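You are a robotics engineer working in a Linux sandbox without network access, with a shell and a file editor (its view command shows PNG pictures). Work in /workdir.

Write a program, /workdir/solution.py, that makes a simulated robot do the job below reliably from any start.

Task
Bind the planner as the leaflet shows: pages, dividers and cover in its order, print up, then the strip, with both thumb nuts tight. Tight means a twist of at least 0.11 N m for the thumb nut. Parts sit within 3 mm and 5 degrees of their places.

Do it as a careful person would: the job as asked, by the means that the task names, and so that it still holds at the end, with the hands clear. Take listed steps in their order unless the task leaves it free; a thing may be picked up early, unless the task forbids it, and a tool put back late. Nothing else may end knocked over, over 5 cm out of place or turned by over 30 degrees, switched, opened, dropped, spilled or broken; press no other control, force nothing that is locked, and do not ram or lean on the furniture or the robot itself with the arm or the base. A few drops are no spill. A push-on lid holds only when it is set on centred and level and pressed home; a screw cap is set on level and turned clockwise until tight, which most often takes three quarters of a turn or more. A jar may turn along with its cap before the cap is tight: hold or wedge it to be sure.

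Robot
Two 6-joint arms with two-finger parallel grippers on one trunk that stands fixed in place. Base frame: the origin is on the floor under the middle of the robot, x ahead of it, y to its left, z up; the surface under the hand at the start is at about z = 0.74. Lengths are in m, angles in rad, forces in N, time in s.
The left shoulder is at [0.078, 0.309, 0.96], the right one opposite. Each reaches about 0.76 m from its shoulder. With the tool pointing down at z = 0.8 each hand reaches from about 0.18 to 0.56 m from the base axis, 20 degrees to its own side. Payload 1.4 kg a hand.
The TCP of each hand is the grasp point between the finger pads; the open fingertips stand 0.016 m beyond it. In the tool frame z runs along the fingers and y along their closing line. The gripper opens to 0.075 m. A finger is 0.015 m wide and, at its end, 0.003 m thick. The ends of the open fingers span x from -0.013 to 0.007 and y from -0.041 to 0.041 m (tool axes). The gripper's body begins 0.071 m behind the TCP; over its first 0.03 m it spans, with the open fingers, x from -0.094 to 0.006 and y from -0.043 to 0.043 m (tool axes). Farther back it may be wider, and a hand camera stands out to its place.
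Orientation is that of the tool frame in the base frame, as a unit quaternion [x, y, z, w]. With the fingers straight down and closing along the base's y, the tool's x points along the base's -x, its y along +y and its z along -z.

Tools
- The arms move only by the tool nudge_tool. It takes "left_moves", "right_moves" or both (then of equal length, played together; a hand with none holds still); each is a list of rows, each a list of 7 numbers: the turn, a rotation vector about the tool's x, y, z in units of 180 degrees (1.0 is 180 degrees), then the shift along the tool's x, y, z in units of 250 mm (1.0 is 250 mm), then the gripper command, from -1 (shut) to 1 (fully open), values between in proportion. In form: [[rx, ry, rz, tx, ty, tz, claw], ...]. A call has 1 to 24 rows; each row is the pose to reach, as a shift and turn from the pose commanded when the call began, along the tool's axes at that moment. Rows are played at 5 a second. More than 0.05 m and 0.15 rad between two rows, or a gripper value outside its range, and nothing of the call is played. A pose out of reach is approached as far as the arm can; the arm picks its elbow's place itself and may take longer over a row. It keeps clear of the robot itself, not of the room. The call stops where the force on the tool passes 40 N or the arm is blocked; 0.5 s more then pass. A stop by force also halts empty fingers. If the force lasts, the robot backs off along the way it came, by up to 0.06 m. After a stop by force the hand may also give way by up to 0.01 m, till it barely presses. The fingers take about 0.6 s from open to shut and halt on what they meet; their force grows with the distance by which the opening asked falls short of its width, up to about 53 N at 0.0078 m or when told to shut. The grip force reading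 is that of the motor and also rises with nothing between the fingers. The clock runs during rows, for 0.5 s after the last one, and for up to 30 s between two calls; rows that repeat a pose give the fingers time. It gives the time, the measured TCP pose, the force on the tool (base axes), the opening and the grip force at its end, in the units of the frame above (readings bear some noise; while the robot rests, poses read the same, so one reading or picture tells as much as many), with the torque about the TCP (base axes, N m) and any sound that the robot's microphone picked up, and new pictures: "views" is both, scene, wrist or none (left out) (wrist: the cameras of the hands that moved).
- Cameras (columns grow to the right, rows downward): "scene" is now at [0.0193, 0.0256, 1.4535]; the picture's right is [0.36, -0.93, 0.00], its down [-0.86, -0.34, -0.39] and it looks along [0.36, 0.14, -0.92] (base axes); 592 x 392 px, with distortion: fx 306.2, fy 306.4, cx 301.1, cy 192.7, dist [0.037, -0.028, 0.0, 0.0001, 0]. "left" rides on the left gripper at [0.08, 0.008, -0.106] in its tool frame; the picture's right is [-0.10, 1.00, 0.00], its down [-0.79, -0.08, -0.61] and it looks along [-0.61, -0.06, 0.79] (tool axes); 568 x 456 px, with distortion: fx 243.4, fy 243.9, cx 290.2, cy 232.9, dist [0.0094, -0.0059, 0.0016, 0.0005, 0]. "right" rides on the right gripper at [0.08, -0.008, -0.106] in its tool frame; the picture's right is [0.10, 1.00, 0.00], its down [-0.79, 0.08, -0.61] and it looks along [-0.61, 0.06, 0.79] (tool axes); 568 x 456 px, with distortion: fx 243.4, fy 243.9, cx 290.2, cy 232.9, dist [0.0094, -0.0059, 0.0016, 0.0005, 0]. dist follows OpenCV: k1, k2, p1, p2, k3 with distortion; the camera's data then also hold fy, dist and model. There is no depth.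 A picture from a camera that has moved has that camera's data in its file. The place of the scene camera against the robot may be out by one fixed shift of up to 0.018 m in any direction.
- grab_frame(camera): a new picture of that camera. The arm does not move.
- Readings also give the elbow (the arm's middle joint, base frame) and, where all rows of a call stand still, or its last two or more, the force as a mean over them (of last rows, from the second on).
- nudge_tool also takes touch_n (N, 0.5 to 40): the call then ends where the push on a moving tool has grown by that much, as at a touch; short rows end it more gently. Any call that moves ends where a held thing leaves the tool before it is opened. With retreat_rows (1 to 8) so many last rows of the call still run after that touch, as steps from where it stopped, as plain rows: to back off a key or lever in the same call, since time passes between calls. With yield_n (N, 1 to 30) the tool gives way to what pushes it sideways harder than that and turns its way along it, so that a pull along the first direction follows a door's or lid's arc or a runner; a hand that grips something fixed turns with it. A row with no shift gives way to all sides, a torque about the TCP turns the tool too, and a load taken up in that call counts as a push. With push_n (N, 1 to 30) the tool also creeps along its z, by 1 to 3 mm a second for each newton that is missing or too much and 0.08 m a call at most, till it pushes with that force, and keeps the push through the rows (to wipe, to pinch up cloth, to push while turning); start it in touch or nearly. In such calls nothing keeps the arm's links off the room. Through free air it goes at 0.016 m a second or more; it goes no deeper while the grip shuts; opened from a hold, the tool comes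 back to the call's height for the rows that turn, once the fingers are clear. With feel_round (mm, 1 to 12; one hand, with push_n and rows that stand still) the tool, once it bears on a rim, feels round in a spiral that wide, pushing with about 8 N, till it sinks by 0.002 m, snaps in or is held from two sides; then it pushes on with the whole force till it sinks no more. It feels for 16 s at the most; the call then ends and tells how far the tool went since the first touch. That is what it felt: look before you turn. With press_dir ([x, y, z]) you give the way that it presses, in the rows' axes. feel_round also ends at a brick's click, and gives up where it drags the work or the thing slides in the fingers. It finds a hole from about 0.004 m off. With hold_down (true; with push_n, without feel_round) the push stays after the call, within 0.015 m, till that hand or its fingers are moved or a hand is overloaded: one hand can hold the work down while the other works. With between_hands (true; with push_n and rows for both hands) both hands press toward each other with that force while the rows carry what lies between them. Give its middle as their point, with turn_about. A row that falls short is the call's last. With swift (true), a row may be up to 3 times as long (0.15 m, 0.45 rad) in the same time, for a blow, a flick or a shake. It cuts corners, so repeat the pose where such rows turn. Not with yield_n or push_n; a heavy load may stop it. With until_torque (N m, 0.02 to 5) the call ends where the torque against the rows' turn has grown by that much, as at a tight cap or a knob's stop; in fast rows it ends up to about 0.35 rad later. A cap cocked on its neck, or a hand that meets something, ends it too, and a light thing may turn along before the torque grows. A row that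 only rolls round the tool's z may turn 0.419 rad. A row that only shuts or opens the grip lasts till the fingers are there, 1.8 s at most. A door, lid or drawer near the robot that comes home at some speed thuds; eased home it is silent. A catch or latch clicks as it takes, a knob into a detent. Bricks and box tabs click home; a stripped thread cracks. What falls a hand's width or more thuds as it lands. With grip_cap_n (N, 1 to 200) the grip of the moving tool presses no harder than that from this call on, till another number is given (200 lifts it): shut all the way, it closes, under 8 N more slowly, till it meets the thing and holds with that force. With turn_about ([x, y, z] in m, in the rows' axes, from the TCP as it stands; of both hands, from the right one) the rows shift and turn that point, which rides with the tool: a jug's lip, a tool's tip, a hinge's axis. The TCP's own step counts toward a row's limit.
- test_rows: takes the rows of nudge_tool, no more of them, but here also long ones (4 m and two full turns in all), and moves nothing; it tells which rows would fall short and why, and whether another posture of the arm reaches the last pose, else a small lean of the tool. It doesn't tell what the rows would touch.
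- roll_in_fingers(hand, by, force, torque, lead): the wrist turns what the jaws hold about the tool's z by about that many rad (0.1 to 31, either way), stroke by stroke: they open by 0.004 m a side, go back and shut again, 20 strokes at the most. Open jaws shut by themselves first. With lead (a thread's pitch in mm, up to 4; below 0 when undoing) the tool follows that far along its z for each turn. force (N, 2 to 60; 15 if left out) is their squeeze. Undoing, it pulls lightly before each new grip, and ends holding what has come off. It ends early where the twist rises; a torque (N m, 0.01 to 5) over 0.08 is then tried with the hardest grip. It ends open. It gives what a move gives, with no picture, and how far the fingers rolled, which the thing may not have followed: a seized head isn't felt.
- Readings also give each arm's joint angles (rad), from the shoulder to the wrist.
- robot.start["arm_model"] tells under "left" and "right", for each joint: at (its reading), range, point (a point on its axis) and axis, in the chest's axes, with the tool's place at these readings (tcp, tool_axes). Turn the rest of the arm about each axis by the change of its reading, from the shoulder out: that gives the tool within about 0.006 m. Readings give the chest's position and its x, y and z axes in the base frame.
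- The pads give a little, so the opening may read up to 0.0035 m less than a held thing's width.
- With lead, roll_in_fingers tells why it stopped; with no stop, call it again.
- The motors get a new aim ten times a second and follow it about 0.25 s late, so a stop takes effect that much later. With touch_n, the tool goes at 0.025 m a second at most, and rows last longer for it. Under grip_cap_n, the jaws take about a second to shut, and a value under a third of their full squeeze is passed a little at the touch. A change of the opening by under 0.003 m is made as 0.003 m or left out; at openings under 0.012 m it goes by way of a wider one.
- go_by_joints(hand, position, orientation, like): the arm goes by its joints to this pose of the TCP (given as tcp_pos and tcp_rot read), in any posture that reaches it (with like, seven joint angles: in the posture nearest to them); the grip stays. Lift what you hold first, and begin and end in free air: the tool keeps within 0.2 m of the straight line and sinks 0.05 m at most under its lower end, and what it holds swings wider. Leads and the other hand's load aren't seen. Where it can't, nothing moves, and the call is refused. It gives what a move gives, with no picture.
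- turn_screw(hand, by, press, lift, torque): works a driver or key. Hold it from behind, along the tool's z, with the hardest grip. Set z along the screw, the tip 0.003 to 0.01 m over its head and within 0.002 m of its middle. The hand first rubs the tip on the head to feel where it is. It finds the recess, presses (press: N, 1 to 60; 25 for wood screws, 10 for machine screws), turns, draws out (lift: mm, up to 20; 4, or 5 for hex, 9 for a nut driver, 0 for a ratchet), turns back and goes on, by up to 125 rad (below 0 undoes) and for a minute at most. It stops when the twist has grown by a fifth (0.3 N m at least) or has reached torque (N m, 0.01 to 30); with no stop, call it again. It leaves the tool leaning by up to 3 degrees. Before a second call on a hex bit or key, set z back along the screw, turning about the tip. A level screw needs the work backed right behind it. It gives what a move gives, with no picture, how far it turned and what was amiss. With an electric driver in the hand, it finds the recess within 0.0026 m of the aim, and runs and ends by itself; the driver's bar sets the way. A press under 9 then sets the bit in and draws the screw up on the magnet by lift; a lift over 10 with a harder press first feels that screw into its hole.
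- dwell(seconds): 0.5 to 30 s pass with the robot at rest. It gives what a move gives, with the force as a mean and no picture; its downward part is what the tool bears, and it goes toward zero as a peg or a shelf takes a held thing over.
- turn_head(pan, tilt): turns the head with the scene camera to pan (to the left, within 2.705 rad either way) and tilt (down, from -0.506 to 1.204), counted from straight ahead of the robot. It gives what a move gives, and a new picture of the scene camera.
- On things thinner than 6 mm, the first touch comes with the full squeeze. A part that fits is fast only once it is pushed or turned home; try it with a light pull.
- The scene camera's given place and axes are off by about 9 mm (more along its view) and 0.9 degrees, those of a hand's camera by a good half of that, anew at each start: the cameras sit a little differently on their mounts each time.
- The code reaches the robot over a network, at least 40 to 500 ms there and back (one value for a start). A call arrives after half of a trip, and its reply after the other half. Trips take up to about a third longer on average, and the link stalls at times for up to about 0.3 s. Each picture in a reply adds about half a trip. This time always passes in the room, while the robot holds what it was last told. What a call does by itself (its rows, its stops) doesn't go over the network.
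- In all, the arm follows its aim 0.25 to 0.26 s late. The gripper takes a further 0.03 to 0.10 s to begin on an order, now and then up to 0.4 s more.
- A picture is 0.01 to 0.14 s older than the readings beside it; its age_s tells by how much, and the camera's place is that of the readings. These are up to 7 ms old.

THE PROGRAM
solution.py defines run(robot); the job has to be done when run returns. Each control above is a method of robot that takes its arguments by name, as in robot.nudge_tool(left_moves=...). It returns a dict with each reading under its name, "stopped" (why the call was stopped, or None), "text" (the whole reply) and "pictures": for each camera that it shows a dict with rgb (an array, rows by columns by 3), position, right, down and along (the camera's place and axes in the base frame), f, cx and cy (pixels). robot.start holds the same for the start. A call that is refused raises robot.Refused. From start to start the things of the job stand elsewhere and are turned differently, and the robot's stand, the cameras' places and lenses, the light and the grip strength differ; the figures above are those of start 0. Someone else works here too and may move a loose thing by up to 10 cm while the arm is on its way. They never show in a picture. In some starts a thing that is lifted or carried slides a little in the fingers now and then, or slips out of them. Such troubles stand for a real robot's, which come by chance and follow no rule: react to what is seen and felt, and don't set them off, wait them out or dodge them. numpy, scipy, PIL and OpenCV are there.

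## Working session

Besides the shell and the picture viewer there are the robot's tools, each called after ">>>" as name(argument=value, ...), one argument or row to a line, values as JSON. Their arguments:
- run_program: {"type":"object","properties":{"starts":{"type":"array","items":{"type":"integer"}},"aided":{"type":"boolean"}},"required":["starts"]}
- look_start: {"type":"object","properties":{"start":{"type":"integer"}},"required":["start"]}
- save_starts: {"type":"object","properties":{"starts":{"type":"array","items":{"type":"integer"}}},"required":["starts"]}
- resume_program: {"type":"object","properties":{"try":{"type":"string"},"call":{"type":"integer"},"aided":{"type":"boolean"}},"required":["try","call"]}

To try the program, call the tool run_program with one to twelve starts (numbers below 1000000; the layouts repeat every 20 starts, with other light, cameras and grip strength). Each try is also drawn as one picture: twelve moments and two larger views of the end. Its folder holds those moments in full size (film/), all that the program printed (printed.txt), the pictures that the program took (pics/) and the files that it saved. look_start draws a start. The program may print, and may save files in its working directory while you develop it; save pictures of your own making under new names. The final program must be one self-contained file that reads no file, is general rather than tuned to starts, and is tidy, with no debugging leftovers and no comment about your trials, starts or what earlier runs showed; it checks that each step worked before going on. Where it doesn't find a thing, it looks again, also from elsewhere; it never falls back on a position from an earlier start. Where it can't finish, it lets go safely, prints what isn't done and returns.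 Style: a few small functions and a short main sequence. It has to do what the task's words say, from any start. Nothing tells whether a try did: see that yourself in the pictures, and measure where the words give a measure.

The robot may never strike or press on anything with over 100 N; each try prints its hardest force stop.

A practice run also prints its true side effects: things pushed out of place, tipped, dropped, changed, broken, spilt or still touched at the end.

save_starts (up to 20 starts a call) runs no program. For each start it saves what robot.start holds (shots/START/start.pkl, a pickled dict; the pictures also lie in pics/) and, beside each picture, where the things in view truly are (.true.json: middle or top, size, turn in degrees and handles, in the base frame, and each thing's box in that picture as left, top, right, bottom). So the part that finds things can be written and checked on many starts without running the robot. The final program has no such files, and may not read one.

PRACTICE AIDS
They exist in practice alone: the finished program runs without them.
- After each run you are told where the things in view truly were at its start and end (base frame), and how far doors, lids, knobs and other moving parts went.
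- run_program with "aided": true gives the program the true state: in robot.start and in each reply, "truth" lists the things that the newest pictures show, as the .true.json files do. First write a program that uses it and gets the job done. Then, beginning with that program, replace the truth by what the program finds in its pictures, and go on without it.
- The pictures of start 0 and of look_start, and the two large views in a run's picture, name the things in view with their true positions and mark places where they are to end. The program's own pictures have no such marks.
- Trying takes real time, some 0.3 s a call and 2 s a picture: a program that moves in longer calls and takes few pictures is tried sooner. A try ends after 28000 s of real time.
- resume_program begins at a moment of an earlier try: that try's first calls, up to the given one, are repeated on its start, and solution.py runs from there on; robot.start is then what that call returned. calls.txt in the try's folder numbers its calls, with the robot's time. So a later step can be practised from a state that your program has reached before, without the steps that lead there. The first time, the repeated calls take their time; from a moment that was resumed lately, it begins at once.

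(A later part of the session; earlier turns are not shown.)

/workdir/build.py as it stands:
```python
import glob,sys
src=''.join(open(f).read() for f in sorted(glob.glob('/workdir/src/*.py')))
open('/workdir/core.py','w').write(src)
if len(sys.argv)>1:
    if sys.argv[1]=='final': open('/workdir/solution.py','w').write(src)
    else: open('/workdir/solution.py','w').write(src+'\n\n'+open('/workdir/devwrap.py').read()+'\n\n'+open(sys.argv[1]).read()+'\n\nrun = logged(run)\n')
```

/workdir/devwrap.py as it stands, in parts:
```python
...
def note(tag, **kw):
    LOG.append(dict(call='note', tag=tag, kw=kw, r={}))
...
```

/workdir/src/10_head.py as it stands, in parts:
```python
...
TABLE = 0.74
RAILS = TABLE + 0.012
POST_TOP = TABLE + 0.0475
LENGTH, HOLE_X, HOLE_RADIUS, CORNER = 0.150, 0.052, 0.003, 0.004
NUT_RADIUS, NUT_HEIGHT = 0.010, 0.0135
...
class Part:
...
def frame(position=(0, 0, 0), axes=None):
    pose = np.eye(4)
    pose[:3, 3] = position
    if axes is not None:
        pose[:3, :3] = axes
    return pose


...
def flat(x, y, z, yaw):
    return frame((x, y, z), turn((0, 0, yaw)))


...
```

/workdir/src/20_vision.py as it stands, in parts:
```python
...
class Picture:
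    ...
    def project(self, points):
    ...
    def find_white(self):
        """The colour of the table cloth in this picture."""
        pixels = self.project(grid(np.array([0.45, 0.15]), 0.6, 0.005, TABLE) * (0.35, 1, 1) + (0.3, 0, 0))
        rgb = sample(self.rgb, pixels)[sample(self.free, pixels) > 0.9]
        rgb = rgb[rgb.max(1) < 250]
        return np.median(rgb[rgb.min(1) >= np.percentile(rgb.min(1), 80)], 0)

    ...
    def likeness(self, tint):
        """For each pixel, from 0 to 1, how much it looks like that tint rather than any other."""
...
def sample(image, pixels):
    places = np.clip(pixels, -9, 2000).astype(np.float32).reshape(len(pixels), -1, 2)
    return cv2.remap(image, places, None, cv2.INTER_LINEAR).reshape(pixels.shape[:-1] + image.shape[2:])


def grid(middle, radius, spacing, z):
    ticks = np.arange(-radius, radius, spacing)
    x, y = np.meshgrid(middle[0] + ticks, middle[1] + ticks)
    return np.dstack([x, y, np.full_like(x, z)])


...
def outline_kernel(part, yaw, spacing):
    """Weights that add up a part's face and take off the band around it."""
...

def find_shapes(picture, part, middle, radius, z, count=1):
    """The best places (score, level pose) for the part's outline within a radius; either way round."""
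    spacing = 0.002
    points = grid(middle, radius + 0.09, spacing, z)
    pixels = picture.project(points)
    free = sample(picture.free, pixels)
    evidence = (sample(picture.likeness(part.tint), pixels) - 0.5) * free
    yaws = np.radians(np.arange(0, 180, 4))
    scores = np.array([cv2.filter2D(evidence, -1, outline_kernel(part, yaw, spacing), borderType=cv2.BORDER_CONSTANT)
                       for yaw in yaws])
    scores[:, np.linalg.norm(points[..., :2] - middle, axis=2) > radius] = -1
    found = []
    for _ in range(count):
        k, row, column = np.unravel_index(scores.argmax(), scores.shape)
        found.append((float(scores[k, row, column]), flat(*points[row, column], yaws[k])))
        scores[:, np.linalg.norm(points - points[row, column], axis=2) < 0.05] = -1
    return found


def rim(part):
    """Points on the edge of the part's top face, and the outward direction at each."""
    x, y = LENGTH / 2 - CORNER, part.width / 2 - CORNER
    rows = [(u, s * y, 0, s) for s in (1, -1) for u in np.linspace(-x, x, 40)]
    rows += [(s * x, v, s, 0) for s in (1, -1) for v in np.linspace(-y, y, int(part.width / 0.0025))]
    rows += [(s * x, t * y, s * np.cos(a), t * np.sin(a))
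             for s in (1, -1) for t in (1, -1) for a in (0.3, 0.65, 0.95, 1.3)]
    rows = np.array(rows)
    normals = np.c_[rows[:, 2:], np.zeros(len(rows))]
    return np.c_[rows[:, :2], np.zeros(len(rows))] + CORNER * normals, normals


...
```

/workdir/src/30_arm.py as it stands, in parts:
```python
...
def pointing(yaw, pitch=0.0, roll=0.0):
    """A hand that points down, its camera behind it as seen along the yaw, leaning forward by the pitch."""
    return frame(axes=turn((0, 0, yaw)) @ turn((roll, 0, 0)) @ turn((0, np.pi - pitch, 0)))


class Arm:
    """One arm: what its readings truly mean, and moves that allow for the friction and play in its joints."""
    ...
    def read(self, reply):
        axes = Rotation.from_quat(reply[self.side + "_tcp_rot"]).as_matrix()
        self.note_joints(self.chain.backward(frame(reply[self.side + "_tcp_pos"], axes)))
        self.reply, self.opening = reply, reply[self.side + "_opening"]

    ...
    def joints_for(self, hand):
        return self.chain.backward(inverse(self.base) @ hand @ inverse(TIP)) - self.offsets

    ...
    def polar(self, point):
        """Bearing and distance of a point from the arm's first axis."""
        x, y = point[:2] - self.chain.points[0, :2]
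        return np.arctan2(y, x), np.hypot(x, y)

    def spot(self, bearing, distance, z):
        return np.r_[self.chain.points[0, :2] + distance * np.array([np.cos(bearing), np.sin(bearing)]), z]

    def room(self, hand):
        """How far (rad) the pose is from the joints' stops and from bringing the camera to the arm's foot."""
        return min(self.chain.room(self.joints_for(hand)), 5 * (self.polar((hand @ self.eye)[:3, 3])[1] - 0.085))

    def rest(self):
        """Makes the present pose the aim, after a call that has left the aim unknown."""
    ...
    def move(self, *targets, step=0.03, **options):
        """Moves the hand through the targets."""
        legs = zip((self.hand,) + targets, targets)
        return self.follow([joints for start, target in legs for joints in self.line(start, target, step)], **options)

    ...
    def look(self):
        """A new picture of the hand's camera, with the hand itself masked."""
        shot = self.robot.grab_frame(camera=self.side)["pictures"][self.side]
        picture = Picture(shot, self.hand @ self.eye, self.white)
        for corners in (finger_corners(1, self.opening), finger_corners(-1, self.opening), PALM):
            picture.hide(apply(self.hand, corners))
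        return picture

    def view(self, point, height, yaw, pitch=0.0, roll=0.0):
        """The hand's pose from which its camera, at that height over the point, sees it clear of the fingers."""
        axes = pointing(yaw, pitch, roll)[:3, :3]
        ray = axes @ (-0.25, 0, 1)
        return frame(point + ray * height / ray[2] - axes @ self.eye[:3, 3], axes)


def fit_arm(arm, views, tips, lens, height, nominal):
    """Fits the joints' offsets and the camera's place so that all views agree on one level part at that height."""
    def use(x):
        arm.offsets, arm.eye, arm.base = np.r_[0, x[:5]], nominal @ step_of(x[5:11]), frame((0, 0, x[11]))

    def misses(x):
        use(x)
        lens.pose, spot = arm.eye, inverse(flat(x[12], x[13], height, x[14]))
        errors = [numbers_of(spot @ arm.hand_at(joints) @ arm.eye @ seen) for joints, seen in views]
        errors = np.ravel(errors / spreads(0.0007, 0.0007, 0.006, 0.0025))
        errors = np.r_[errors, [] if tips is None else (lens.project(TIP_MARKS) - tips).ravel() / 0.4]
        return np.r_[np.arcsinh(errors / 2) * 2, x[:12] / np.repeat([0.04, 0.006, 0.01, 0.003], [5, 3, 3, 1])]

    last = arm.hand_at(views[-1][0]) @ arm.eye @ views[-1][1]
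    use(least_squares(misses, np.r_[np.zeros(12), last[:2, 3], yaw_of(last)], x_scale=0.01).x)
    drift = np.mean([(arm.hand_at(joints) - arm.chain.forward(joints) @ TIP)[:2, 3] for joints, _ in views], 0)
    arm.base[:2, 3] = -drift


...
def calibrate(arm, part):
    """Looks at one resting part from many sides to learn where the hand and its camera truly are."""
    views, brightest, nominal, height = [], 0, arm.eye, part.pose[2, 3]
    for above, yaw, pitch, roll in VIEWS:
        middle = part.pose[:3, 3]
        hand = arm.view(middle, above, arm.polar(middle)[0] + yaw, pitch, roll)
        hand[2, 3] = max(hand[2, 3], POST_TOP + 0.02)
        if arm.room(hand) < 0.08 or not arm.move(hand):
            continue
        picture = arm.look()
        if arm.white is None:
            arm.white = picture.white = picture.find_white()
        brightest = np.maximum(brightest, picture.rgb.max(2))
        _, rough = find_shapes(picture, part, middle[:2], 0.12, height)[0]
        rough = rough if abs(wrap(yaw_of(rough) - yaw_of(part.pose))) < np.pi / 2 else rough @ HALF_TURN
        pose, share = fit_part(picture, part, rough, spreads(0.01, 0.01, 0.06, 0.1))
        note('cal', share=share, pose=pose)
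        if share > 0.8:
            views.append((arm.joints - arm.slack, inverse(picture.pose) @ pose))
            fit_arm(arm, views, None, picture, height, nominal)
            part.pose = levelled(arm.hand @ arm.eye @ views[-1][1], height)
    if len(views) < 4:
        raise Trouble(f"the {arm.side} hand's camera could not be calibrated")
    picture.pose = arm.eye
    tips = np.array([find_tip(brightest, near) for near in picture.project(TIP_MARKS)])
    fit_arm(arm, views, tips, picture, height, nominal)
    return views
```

View /workdir/v/b.png

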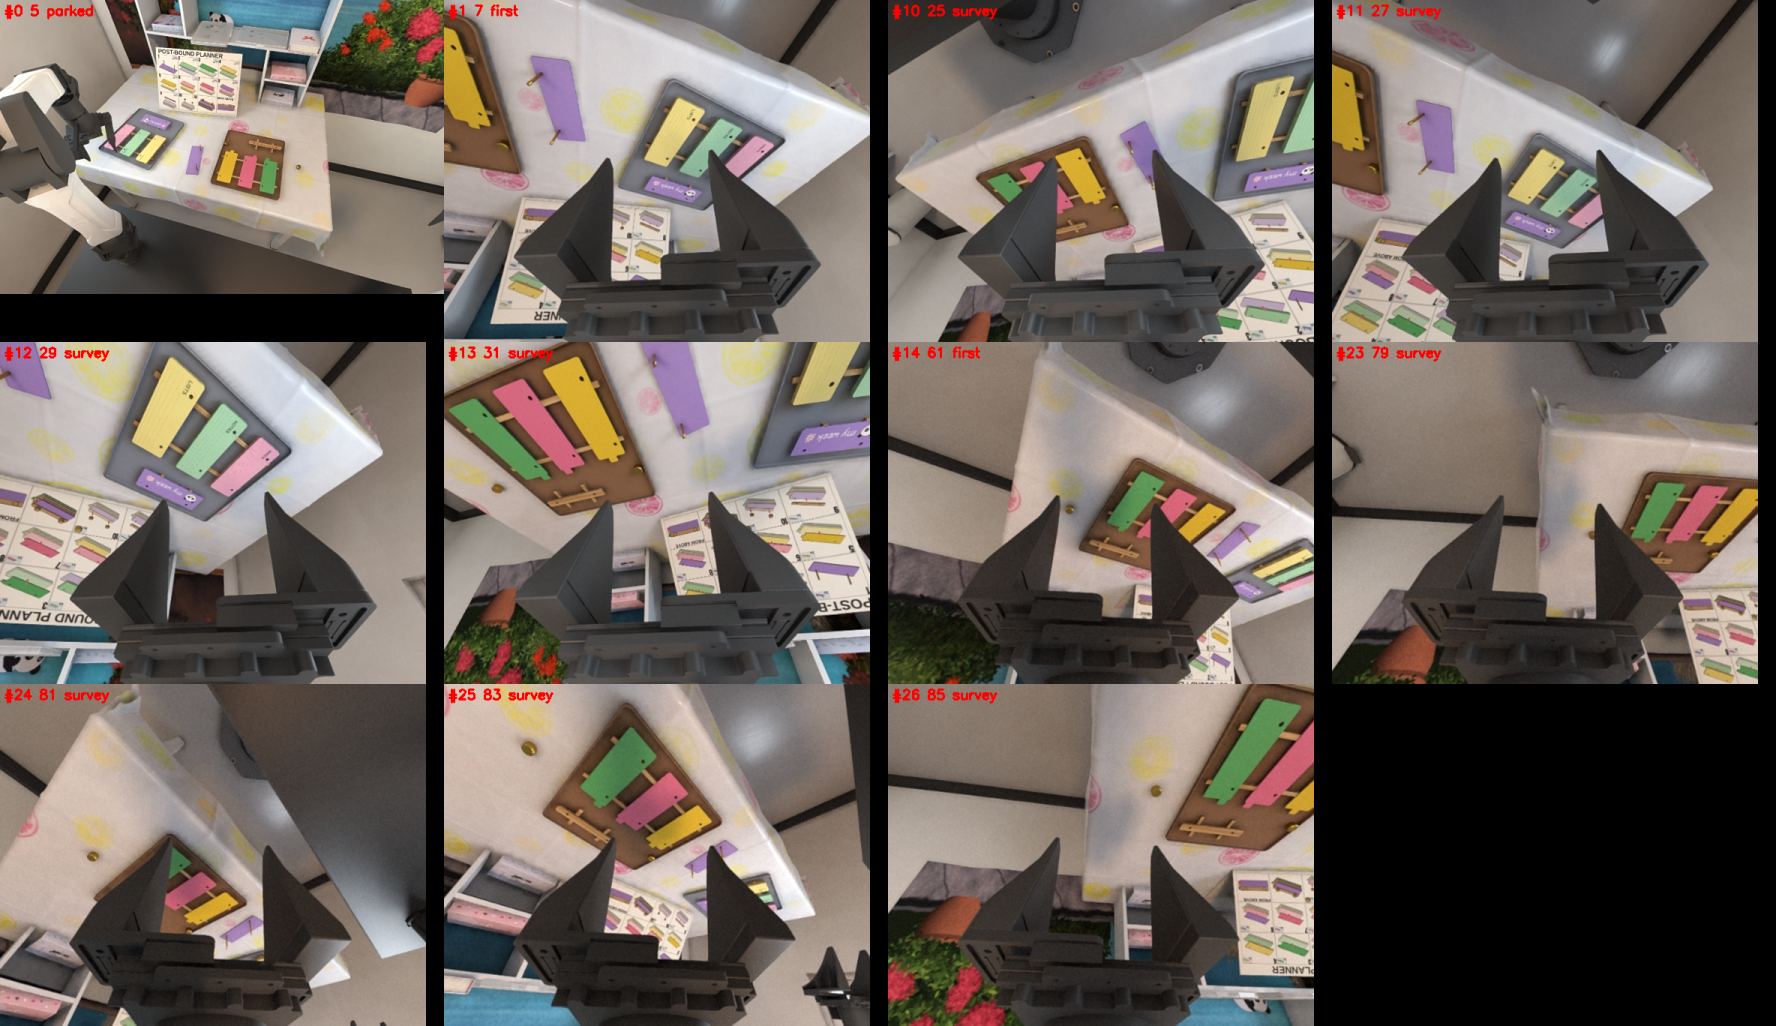

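```bash
cd /workdir
python3 - <<'EOF'
s=open('src/30_arm.py').read()
s=s.replace('''        return min(self.chain.room(self.joints_for(hand)), 5 * (self.polar((hand @ self.eye)[:3, 3])[1] - 0.085))
''','''        camera = (hand @ self.eye)[:3, 3]
        clear = self.polar(camera)[1] - 0.08 - np.clip(TABLE + 0.145 - camera[2], 0, 0.035)
        return min(self.chain.room(self.joints_for(hand)), 10 * clear)
''')
a=s.index('    def view(self'); b=s.index('def fit_arm(')
s=s[:a]+'''    def view(self, point, height, yaw=0.0, pitch=0.1, roll=0.0):
        """A pose in reach from which the camera, that high over the point, sees it clear of the fingers; or None."""
        for share, more in itertools.product((1, 0.5, 0), (0, 0.12, -0.12, 0.25, -0.25, 0.4, 0.55)):
            axes = pointing(self.polar(point)[0] + share * yaw, min(pitch + more, 0.7), roll)[:3, :3]
            ray = axes @ (-0.25, 0, 1)
            hand = frame(point + ray * height / ray[2] - axes @ self.eye[:3, 3], axes)
            hand[2, 3] = max(hand[2, 3], CLEAR)
            if self.room(hand) > 0.08:
                return hand
        return None


'''+s[b:]
a=s.index('        hand = arm.view(middle'); b=s.index('            continue\n        picture = arm.look()')
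s=s[:a]+'''        hand = arm.view(middle, above, yaw, pitch, roll)
        if hand is None or not arm.move(hand):
'''+s[b:]
open('src/30_arm.py','w').write(s)
s=open('src/10_head.py').read()
s=s.replace('LENGTH, HOLE_X','CLEAR = POST_TOP + 0.018\nLENGTH, HOLE_X',1)
open('src/10_head.py','w').write(s)
s=open('src/20_vision.py').read()
a=s.index('def find_shapes('); b=s.index('def rim(')
s=s[:a]+'''def find_shapes(picture, part, middle, radius, z, count=1):
    """The best places (score, level pose) for the part's outline within a radius; either way round."""
    spacing = 0.002 if radius < 0.15 or part.width < 0.03 else 0.004
    points = grid(middle, radius + 0.09, spacing, z)
    pixels = picture.project(points)
    evidence = (sample(picture.likeness(part.tint), pixels) - 0.5) * sample(picture.free, pixels)
    yaws = np.radians(np.arange(0, 180, 4))
    scores = np.array([cv2.filter2D(evidence, -1, outline_kernel(part, yaw, spacing), borderType=cv2.BORDER_CONSTANT)
                       for yaw in yaws])
    best, yaws = scores.max(0), yaws[scores.argmax(0)]
    best[np.linalg.norm(points[..., :2] - middle, axis=2) > radius] = -1
    found = []
    for _ in range(count):
        at = np.unravel_index(best.argmax(), best.shape)
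        found.append((float(best[at]), flat(*points[at], yaws[at])))
        best[np.linalg.norm(points - points[at], axis=2) < 0.05] = -1
    return found


'''+s[b:]
open('src/20_vision.py','w').write(s)
EOF
cat > e4.py <<'EOF'
def run(robot):
    arms = [Arm(robot, 'left'), Arm(robot, 'right')]
    for arm, sg in zip(arms, (1, -1)):
        arm.rest(); arm.move(frame(arm.spot(sg * .7, .28, .95)) @ pointing(sg * .7))
    for arm, sg, parts in zip(arms, (1, -1), ([('green page block', 'pale green', .008), ('yellow page block', 'pale yellow', .008), ('pink page block', 'pale pink', .008)],
                                             [('green divider', 'green', .002), ('pink divider', 'pink', .002), ('yellow divider', 'yellow', .002)])):
        parts = [Part(*p) for p in parts]
        arm.move(arm.view(arm.spot(.4, .34, TABLE), .33)); note('first')
        pic = arm.look(); arm.white = pic.white = pic.find_white()
        found = []
        for p in parts:
            sc, p.pose = find_shapes(pic, p, arm.spot(.4, .36, 0)[:2], .25, RAILS + p.thick)[0]
            found.append((sc - 2 * abs(arm.polar(p.pose[:3, 3])[1] - .36), sc, p))
        _, sc, part = max(found, key=lambda f: f[0])
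        views = calibrate(arm, part)
        print(arm.side, part.name, [round(f[1], 2) for f in found], 'cal', len(views), arm.offsets * 1000, arm.base[:3, 3] * 1000)
        for x, y in ((.33, .48), (.53, .48), (.53, .2), (.33, .2)) if sg > 0 else ((.33, -.2), (.53, -.2), (.53, .05), (.33, .05)):
            arm.move(arm.view(np.array((x, y, TABLE)), .31, 0, .1 + (x > .4) * .15))
            note('survey', side=arm.side, hand=arm.hand, eye=arm.eye, white=arm.white); arm.look()
        if sg < 0:
            for t in [t for t in robot.start['truth'] if t['name'] in ('thumb nut', 'binding strip')]:
                V = arm.view(np.array(t['centre']), .17)
                if V is None: continue
                arm.move(V)
                note('close', side=arm.side, hand=arm.hand, eye=arm.eye, white=arm.white, what=t); arm.look()
        arm.move(frame(arm.spot(sg * .7, .28, .95)) @ pointing(sg * .7))
EOF
python3 build.py e4.py
```

```text
(no output)
```

>>> run_program(
  starts=[0,3,6,9,12,15],
  aided=true,
)

```text
start 0: the program ran to its end; ended at 198 s after 73 calls; force stops 0; side effects: none; picture: runs/015_start0/film.png
truly, at the start (base frame, m): planner back cover middle [0.412, 0.116, 0.764], turned 141.0 degrees; green page block middle [0.288, 0.427, 0.756], turned 11.0 degrees; green divider middle [0.276, -0.219, 0.753], turned -1.0 degrees; yellow page block middle [0.304, 0.341, 0.756], turned 11.0 degrees; yellow divider middle [0.279, -0.043, 0.753], turned -1.0 degrees; pink page block middle [0.272, 0.514, 0.756], turned 11.0 degrees; pink divider middle [0.277, -0.131, 0.753], turned -1.0 degrees; planner front cover middle [0.435, 0.455, 0.753], turned -79.0 degrees; binding strip middle [0.424, -0.183, 0.754],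 turned -91.0 degrees; thumb nut middle [0.454, -0.062, 0.751], turned 86.0 degrees; thumb nut middle [0.308, 0.03, 0.747], turned -9.0 degrees; brown divider tray middle [0.33, -0.132, 0.746], turned -91.0 degrees; grey page tray middle [0.342, 0.438, 0.746], turned -79.0 degrees
truly, at the end (base frame, m): planner back cover middle [0.412, 0.116, 0.764], turned 141.0 degrees; green page block middle [0.288, 0.427, 0.756], turned 11.0 degrees; green divider middle [0.276, -0.219, 0.753], turned -1.0 degrees; yellow page block middle [0.304, 0.341, 0.756], turned 11.0 degrees; yellow divider middle [0.279, -0.043, 0.753], turned -1.0 degrees; pink page block middle [0.272, 0.514, 0.756], turned 11.0 degrees; pink divider middle [0.277, -0.131, 0.753], turned -1.0 degrees; planner front cover middle [0.435, 0.455, 0.753], turned -79.0 degrees; binding strip middle [0.424, -0.183, 0.754], turned -91.0 degrees; thumb nut middle [0.454, -0.062, 0.751], turned 86.0 degrees; thumb nut middle [0.383, 0.04, 0.747], turned -10.0 degrees; grey page tray middle [0.342, 0.438, 0.746], turned -79.0 degrees; brown divider tray middle [0.33, -0.132, 0.746], turned -91.0 degrees
truly, parts that move: flowered notebook cover turns from 0 (shut) to 185 (open) degrees: -0 at the start, -0 to -0 on the way, -0 at the end; three-sticker case lid turns from 0 (shut) to 175 (open) degrees: -0 at the start, -0 to -0 on the way, -0 at the end; pink notebook cover turns from 0 (shut) to 185 (open) degrees: -0 at the start, -0 to -0 on the way, -0 at the end; four-sticker case lid turns from 0 (shut) to 175 (open) degrees: -0 at the start, -0 to -0 on the way, -0 at the end; lilac notebook cover turns from 0 (shut) to 185 (open) degrees: -0 at the start, -0 to -0 on the way, -0 at the end
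left pink page block [0.62, 0.53, 0.69] cal 10 [  0.      -2.7696  18.6966 -57.1451  -1.8892  41.7828] [-6.9672 -4.3127  2.0595]
right yellow divider [0.61, 0.8, 0.86] cal 9 [ 0.      8.6059  4.6666 35.7536 46.6246  6.0162] [ 0.929  13.7567 -0.413 ]
calls 73 cpu 49

start 3: the program ran to its end; ended at 213 s after 73 calls; force stops 0; side effects: none; picture: runs/015_start3/film.png
truly, at the start (base frame, m): planner back cover middle [0.481, 0.076, 0.764], turned 77.0 degrees; green page block middle [0.463, 0.368, 0.756], turned 3.0 degrees; green divider middle [0.448, -0.263, 0.753], turned 0.0 degrees; yellow page block middle [0.467, 0.28, 0.756], turned 3.0 degrees; yellow divider middle [0.448, -0.087, 0.753], turned 0.0 degrees; pink page block middle [0.458, 0.456, 0.756], turned 3.0 degrees; pink divider middle [0.448, -0.175, 0.753], turned 0.0 degrees; planner front cover middle [0.612, 0.376, 0.753], turned -87.0 degrees; binding strip middle [0.595, -0.225, 0.754], turned -90.0 degrees; thumb nut middle [0.402, -0.018, 0.747], turned 18.0 degrees; thumb nut middle [0.593, -0.019, 0.747], turned -19.0 degrees; brown divider tray middle [0.5, -0.175, 0.746], turned -90.0 degrees; grey page tray middle [0.518, 0.371, 0.746], turned -87.0 degrees
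truly, at the end (base frame, m): planner back cover middle [0.481, 0.076, 0.764], turned 77.0 degrees; green page block middle [0.463, 0.368, 0.756], turned 3.0 degrees; green divider middle [0.448, -0.263, 0.753], turned 0.0 degrees; yellow page block middle [0.467, 0.28, 0.756], turned 3.0 degrees; yellow divider middle [0.448, -0.087, 0.753], turned 0.0 degrees; pink page block middle [0.458, 0.456, 0.756], turned 3.0 degrees; pink divider middle [0.448, -0.175, 0.753], turned 0.0 degrees; planner front cover middle [0.612, 0.376, 0.753], turned -87.0 degrees; binding strip middle [0.595, -0.225, 0.754], turned -90.0 degrees; thumb nut middle [0.402, -0.018, 0.747], turned 18.0 degrees; thumb nut middle [0.593, -0.019, 0.747], turned -19.0 degrees; grey page tray middle [0.518, 0.371, 0.746], turned -87.0 degrees; brown divider tray middle [0.5, -0.175, 0.746], turned -90.0 degrees
truly, parts that move: lilac notebook cover turns from 0 (shut) to 185 (open) degrees: -0 at the start, -0 to -0 on the way, -0 at the end; four-sticker case catch turns from 0 (shut) to 80 (open) degrees: -0 at the start, -0 to -0 on the way, -0 at the end
left yellow page block [0.85, 0.9, 0.9] cal 9 [  0.     -12.7249  25.5557 -14.2771  14.9316  -6.0288] [ 2.8813 -3.1053 -0.2912]
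right green divider [0.95, 0.9, 0.91] cal 10 [  0.      -4.3846  19.9592  16.4802 -13.7371  30.2928] [10.6135 -2.0987  0.6032]
calls 73 cpu 45

start 6: the program ran to its end; ended at 219 s after 73 calls; force stops 0; side effects: none; picture: runs/015_start6/film.png
truly, at the start (base frame, m): planner back cover middle [0.517, 0.154, 0.764], turned 145.0 degrees; green page block middle [0.404, 0.449, 0.756], turned 10.0 degrees; green divider middle [0.398, -0.163, 0.753], turned 0.0 degrees; yellow page block middle [0.418, 0.362, 0.756], turned 10.0 degrees; yellow divider middle [0.398, 0.013, 0.753], turned 0.0 degrees; pink page block middle [0.389, 0.536, 0.756], turned 10.0 degrees; pink divider middle [0.398, -0.075, 0.753], turned 0.0 degrees; planner front cover middle [0.552, 0.474, 0.753], turned -80.0 degrees; binding strip middle [0.545, -0.125, 0.754], turned -90.0 degrees; thumb nut middle [0.582, -0.001, 0.751], turned -14.0 degrees; thumb nut middle [0.511, 0.046, 0.751], turned 141.0 degrees; grey page tray middle [0.458, 0.458, 0.746], turned -80.0 degrees; brown divider tray middle [0.45, -0.075, 0.746], turned -90.0 degrees
truly, at the end (base frame, m): planner back cover middle [0.517, 0.154, 0.764], turned 145.0 degrees; green page block middle [0.404, 0.449, 0.756], turned 10.0 degrees; green divider middle [0.398, -0.163, 0.753], turned 0.0 degrees; yellow page block middle [0.418, 0.362, 0.756], turned 10.0 degrees; yellow divider middle [0.398, 0.013, 0.753], turned 0.0 degrees; pink page block middle [0.389, 0.536, 0.756], turned 10.0 degrees; pink divider middle [0.398, -0.075, 0.753], turned 0.0 degrees; planner front cover middle [0.552, 0.474, 0.753], turned -80.0 degrees; binding strip middle [0.545, -0.125,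 0.754], turned -90.0 degrees; thumb nut middle [0.582, -0.001, 0.751], turned -14.0 degrees; thumb nut middle [0.511, 0.046, 0.751], turned 141.0 degrees; grey page tray middle [0.458, 0.458, 0.746], turned -80.0 degrees
truly, parts that move: four-sticker case catch turns from 0 (shut) to 80 (open) degrees: -0 at the start, -0 to -0 on the way, -0 at the end; lilac notebook cover turns from 0 (shut) to 185 (open) degrees: -0 at the start, -0 to -0 on the way, -0 at the end
left green page block [0.97, 0.91, 0.88] cal 10 [  0.      -1.3528   9.4988 -22.8896  15.0711  32.1997] [-1.8998 -2.5198  0.1277]
right green divider [0.97, 0.96, 0.74] cal 10 [  0.      -4.825   23.7742 -24.5127 -16.6832  -9.4272] [ 2.3686 -1.8833  2.0969]
calls 73 cpu 48

start 9: the program ran to its end; ended at 194 s after 73 calls; force stops 0; side effects: none; picture: runs/015_start9/film.png
truly, at the start (base frame, m): planner back cover middle [0.492, 0.12, 0.764], turned -14.0 degrees; green page block middle [0.374, 0.394, 0.756], turned 3.0 degrees; green divider middle [0.345, -0.254, 0.753], turned -1.0 degrees; yellow page block middle [0.379, 0.306, 0.756], turned 3.0 degrees; yellow divider middle [0.347, -0.078, 0.753], turned -1.0 degrees; pink page block middle [0.369, 0.482, 0.756], turned 3.0 degrees; pink divider middle [0.346, -0.166, 0.753], turned -1.0 degrees; planner front cover middle [0.524, 0.403, 0.753], turned -87.0 degrees; binding strip middle [0.493, -0.218, 0.754], turned -91.0 degrees; thumb nut middle [0.42, -0.332, 0.747], turned -18.0 degrees; thumb nut middle [0.491, -0.07, 0.751], turned -77.0 degrees; grey page tray middle [0.429, 0.397, 0.746], turned -87.0 degrees; brown divider tray middle [0.398, -0.167, 0.746], turned -91.0 degrees
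truly, at the end (base frame, m): planner back cover middle [0.492, 0.12, 0.764], turned -14.0 degrees; green page block middle [0.374, 0.394, 0.756], turned 3.0 degrees; green divider middle [0.345, -0.254, 0.753], turned -1.0 degrees; yellow page block middle [0.379, 0.306, 0.756], turned 3.0 degrees; yellow divider middle [0.347, -0.078, 0.753], turned -1.0 degrees; pink page block middle [0.369, 0.482, 0.756], turned 3.0 degrees; pink divider middle [0.346, -0.166, 0.753], turned -1.0 degrees; planner front cover middle [0.524, 0.403, 0.753], turned -87.0 degrees; binding strip middle [0.493, -0.218, 0.754], turned -91.0 degrees; thumb nut middle [0.42, -0.332, 0.747], turned -18.0 degrees; thumb nut middle [0.491, -0.07, 0.751], turned -77.0 degrees; grey page tray middle [0.429, 0.397, 0.746], turned -87.0 degrees; brown divider tray middle [0.398, -0.167, 0.746], turned -91.0 degrees
truly, parts that move: flowered notebook cover turns from 0 (shut) to 185 (open) degrees: -0 at the start, -0 to -0 on the way, -0 at the end; three-sticker case lid turns from 0 (shut) to 175 (open) degrees: -0 at the start, -0 to -0 on the way, -0 at the end; pink notebook cover turns from 0 (shut) to 185 (open) degrees: -0 at the start, -0 to -0 on the way, -0 at the end; four-sticker case catch turns from 0 (shut) to 80 (open) degrees: -0 at the start, -0 to -0 on the way, -0 at the end; lilac notebook cover turns from 0 (shut) to 185 (open) degrees: -0 at the start, -0 to -0 on the way, -0 at the end
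left green page block [0.98, 0.98, 0.9] cal 10 [  0.     -10.8039  23.2585  84.5227 -26.1003  31.4433] [24.6116 13.8092 -4.3509]
right yellow divider [0.81, 0.91, 0.9] cal 9 [  0.      -1.1017  21.4312 -20.7407  20.5105  47.6864] [-0.0521  2.5819  1.695 ]
calls 73 cpu 49

start 12: the program ran to its end; ended at 203 s after 74 calls; force stops 0; side effects: none; picture: runs/015_start12/film.png
truly, at the start (base frame, m): planner back cover middle [0.32, 0.299, 0.764], turned -58.0 degrees; green page block middle [0.309, 0.582, 0.756], turned -5.0 degrees; green divider middle [0.27, -0.063, 0.753], turned -5.0 degrees; yellow page block middle [0.301, 0.495, 0.756], turned -5.0 degrees; yellow divider middle [0.286, 0.112, 0.753], turned -5.0 degrees; pink page block middle [0.317, 0.67, 0.756], turned -5.0 degrees; pink divider middle [0.278, 0.024, 0.753], turned -5.0 degrees; planner front cover middle [0.458, 0.568, 0.753], turned -95.0 degrees; binding strip middle [0.42, -0.039, 0.754], turned -95.0 degrees; thumb nut middle [0.443, 0.062, 0.751], turned -114.0 degrees; thumb nut middle [0.416, 0.124, 0.751], turned 98.0 degrees; brown divider tray middle [0.33, 0.019, 0.746], turned -95.0 degrees; grey page tray middle [0.364, 0.577, 0.746], turned -95.0 degrees; planner leaflet middle [0.688, 0.307, 0.873], turned -80.0 degrees
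truly, at the end (base frame, m): planner back cover middle [0.32, 0.299, 0.764], turned -58.0 degrees; green page block middle [0.309, 0.582, 0.756], turned -5.0 degrees; green divider middle [0.27, -0.063, 0.753], turned -5.0 degrees; yellow page block middle [0.301, 0.495, 0.756], turned -5.0 degrees; yellow divider middle [0.286, 0.112, 0.753], turned -5.0 degrees; pink page block middle [0.317, 0.67, 0.756], turned -5.0 degrees; pink divider middle [0.278, 0.024, 0.753], turned -5.0 degrees; planner front cover middle [0.458, 0.568, 0.753], turned -95.0 degrees; binding strip middle [0.42, -0.039, 0.754], turned -95.0 degrees; thumb nut middle [0.443, 0.062, 0.751], turned -114.0 degrees; thumb nut middle [0.416, 0.124, 0.751], turned 98.0 degrees; grey page tray middle [0.364, 0.577, 0.746], turned -95.0 degrees
truly, parts that move: three-sticker case lid turns from 0 (shut) to 175 (open) degrees: -0 at the start, -0 to -0 on the way, -0 at the end; three-sticker case catch turns from 0 (shut) to 80 (open) degrees: -0 at the start, -0 to -0 on the way, -0 at the end; pink notebook cover turns from 0 (shut) to 185 (open) degrees: -0 at the start, -0 to -0 on the way, -0 at the end; four-sticker case catch turns from 0 (shut) to 80 (open) degrees: -0 at the start, -0 to -0 on the way, -0 at the end; lilac notebook cover turns from 0 (shut) to 185 (open) degrees: -0 at the start, -0 to -0 on the way, -0 at the end
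left green page block [0.88, 0.8, 0.83] cal 10 [  0.       8.673   -5.0816 -73.3537 -30.9561  15.5412] [-17.6473  -9.69     1.5838]
right pink divider [0.85, 0.91, 0.51] cal 8 [  0.      16.0897   6.9948 -31.6482 -21.7597 -10.0725] [ 0.8603 -4.9867  2.491 ]
calls 74 cpu 48

start 15: the program ran to its end; ended at 189 s after 73 calls; force stops 0; side effects: none; picture: runs/015_start15/film.png
truly, at the start (base frame, m): planner back cover middle [0.504, 0.111, 0.764], turned -111.0 degrees; green page block middle [0.345, 0.401, 0.756], turned -4.0 degrees; green divider middle [0.358, -0.224, 0.753], turned 0.0 degrees; yellow page block middle [0.339, 0.313, 0.756], turned -4.0 degrees; yellow divider middle [0.359, -0.048, 0.753], turned 0.0 degrees; pink page block middle [0.351, 0.489, 0.756], turned -4.0 degrees; pink divider middle [0.359, -0.136, 0.753], turned 0.0 degrees; planner front cover middle [0.494, 0.391, 0.753], turned -94.0 degrees; binding strip middle [0.506, -0.187, 0.754], turned -90.0 degrees; thumb nut middle [0.418, 0.033, 0.747], turned 151.0 degrees; thumb nut middle [0.474, -0.028, 0.751], turned -111.0 degrees; grey page tray middle [0.4, 0.397, 0.746], turned -94.0 degrees; brown divider tray middle [0.411, -0.136, 0.746], turned -90.0 degrees
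truly, at the end (base frame, m): planner back cover middle [0.504, 0.111, 0.764], turned -111.0 degrees; green page block middle [0.345, 0.401, 0.756], turned -4.0 degrees; green divider middle [0.358, -0.224, 0.753], turned 0.0 degrees; yellow page block middle [0.339, 0.313, 0.756], turned -4.0 degrees; yellow divider middle [0.359, -0.048, 0.753], turned 0.0 degrees; pink page block middle [0.351, 0.489, 0.756], turned -4.0 degrees; pink divider middle [0.359, -0.136, 0.753], turned 0.0 degrees; planner front cover middle [0.494, 0.391, 0.753], turned -94.0 degrees; binding strip middle [0.506, -0.187, 0.754], turned -90.0 degrees; thumb nut middle [0.418, 0.033, 0.747], turned 151.0 degrees; thumb nut middle [0.474, -0.028, 0.751], turned -111.0 degrees; grey page tray middle [0.4, 0.397, 0.746], turned -94.0 degrees; brown divider tray middle [0.411, -0.136, 0.746], turned -90.0 degrees
truly, parts that move: flowered notebook cover turns from 0 (shut) to 185 (open) degrees: -0 at the start, -0 to -0 on the way, -0 at the end; three-sticker case lid turns from 0 (shut) to 175 (open) degrees: -0 at the start, -0 to -0 on the way, -0 at the end; lilac notebook cover turns from 0 (shut) to 185 (open) degrees: -0 at the start, -0 to -0 on the way, -0 at the end; four-sticker case catch turns from 0 (shut) to 80 (open) degrees: -0 at the start, -0 to -0 on the way, -0 at the end
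left pink page block [0.9, 0.74, 0.97] cal 10 [  0.       9.4989  -6.8937 -82.377   22.4691 -67.3314] [-14.9558 -17.0456   1.554 ]
right pink divider [0.93, 0.92, 0.82] cal 10 [  0.      -2.1087   6.3249  41.852   27.7114 -31.6975] [ 7.3992 11.5102 -2.4804]
calls 73 cpu 46
```

```bash
cd /workdir && ls && cat build.py devwrap.py lg.py view.py
```

```text
__pycache__
an1.py
an2.py
an3.py
an4.py
an4b.py
an5.py
an6.py
build.py
cal.pkl
core.py
dev.py
devwrap.py
e1.py
e2.py
e3.py
e4.py
kin.py
lg.py
pics
runs
shots
solution.py
src
start0
t1.py
t2.py
t3.py
t4.py
t5.py
t6.py
t7.py
t8.py
t9.py
v
view.py
vis.py
import glob,sys
src=''.join(open(f).read() for f in sorted(glob.glob('/workdir/src/*.py')))
open('/workdir/core.py','w').write(src)
if len(sys.argv)>1:
    if sys.argv[1]=='final': open('/workdir/solution.py','w').write(src)
    else: open('/workdir/solution.py','w').write(src+'\n\n'+open('/workdir/devwrap.py').read()+'\n\n'+open(sys.argv[1]).read()+'\n\nrun = logged(run)\n')
import pickle as _pickle, traceback as _tb, time as _time
np.set_printoptions(precision=4, suppress=True, linewidth=170)
LOG = []
def _strip(r):
    r = dict(r)
    if r.get('pictures'):
        r['pictures'] = {c: dict(p, rgb=cv2.imencode('.png', p['rgb'])[1]) for c, p in r['pictures'].items()}
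    return r
def note(tag, **kw):
    LOG.append(dict(call='note', tag=tag, kw=kw, r={}))
class _Proxy:
    def __init__(s, robot):
        s._r = robot; s.start = robot.start; s.Refused = robot.Refused; s.truth = {}
        s._see(robot.start)
    def _see(s, r):
        for t in r.get('truth') or []:
            s.truth[t['name']] = t
    def __getattr__(s, name):
        f = getattr(s._r, name)
        def call(**kw):
            try:
                r = f(**kw)
            except s.Refused as e:
                LOG.append(dict(call=name, kw=kw, r={}, refused=str(e))); raise
            s._see(r)
            LOG.append(dict(call=name, kw=kw, r=_strip(r)))
            return r
        return call
def logged(main):
    def run(robot):
        t0 = _time.process_time()
        try:
            main(_Proxy(robot))
        except Exception:
            print(_tb.format_exc())
        print('calls', sum(e['call'] != 'note' for e in LOG), 'cpu %.0f' % (_time.process_time() - t0))
        if type(robot).__name__ != 'Replay':
            _pickle.dump((_strip(robot.start), LOG), open('log.pkl', 'wb'))
    return run
def true_pose(t):
    return flat(t['centre'][0], t['centre'][1], t['foot_top_z'][1], np.radians(t['yaw']))
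import sys,pickle,glob,cv2,numpy as np
from view import mont
def undo(r):
    for p in (r.get('pictures') or {}).values():
        if p['rgb'].ndim<3: p['rgb']=cv2.imdecode(p['rgb'],1)
    return r
def rundir(run): return glob.glob(f'/workdir/runs/{run}*')[0]
def load(run,decode=True):
    st,log=pickle.load(open(rundir(run)+'/log.pkl','rb'))
    undo(st)
    if decode:
        for e in log: undo(e['r'])
    return st,log
def pics(log):
    out=[];tag='';n=0
    for e in log:
        tag=e.get('tag',tag)
        if e.get('call')!='note': n+=1
        out+=[(f'{n} {tag}',c,p) for c,p in (e['r'].get('pictures') or {}).items()]
    return out
def lab(t,p):
    if p['rgb'].ndim<3: p['rgb']=cv2.imdecode(p['rgb'],1)
    im=p['rgb'][...,::-1].copy(); cv2.putText(im,str(t),(5,20),0,0.6,(0,0,255),2); return im
if __name__=='__main__':
    st,log=load(sys.argv[1],False); P=list(enumerate(pics(log)))
    if len(sys.argv)>2:
        if sys.argv[2]=='l':
            for i,(t,c,p) in P: print(i,t,c)
            sys.exit()
        P=eval('P[%s]'%sys.argv[2]) if ':' in sys.argv[2] else [P[int(i)] for i in sys.argv[2].split(',') if int(i)<len(P)]
    mont([lab(f'#{i} {t}',p) for i,(t,c,p) in P],4 if len(P)>9 else 3,'/workdir/v/b.png',0.75 if len(P)>9 else 1)
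import sys, cv2, numpy as np
def crop(path, box, s, out):
    im=cv2.imread(path)
    if box: im=im[box[1]:box[3], box[0]:box[2]]
    cv2.imwrite(out, cv2.resize(im,None,fx=s,fy=s,interpolation=cv2.INTER_CUBIC))
def mont(paths, cols, out, s=1, box=None):
    ims=[cv2.imread(p) if isinstance(p,str) else p for p in paths]
    if box: ims=[i[box[1]:box[3], box[0]:box[2]] for i in ims]
    ims=[cv2.resize(i,None,fx=s,fy=s,interpolation=cv2.INTER_CUBIC if s>1 else cv2.INTER_AREA) for i in ims]
    h=max(i.shape[0] for i in ims); w=max(i.shape[1] for i in ims)
    rows=(len(ims)+cols-1)//cols
    M=np.zeros((rows*h,cols*w,3),np.uint8)
    for k,i in enumerate(ims):
        M[k//cols*h:k//cols*h+i.shape[0], k%cols*w:k%cols*w+i.shape[1]]=i
    cv2.imwrite(out,M)
```

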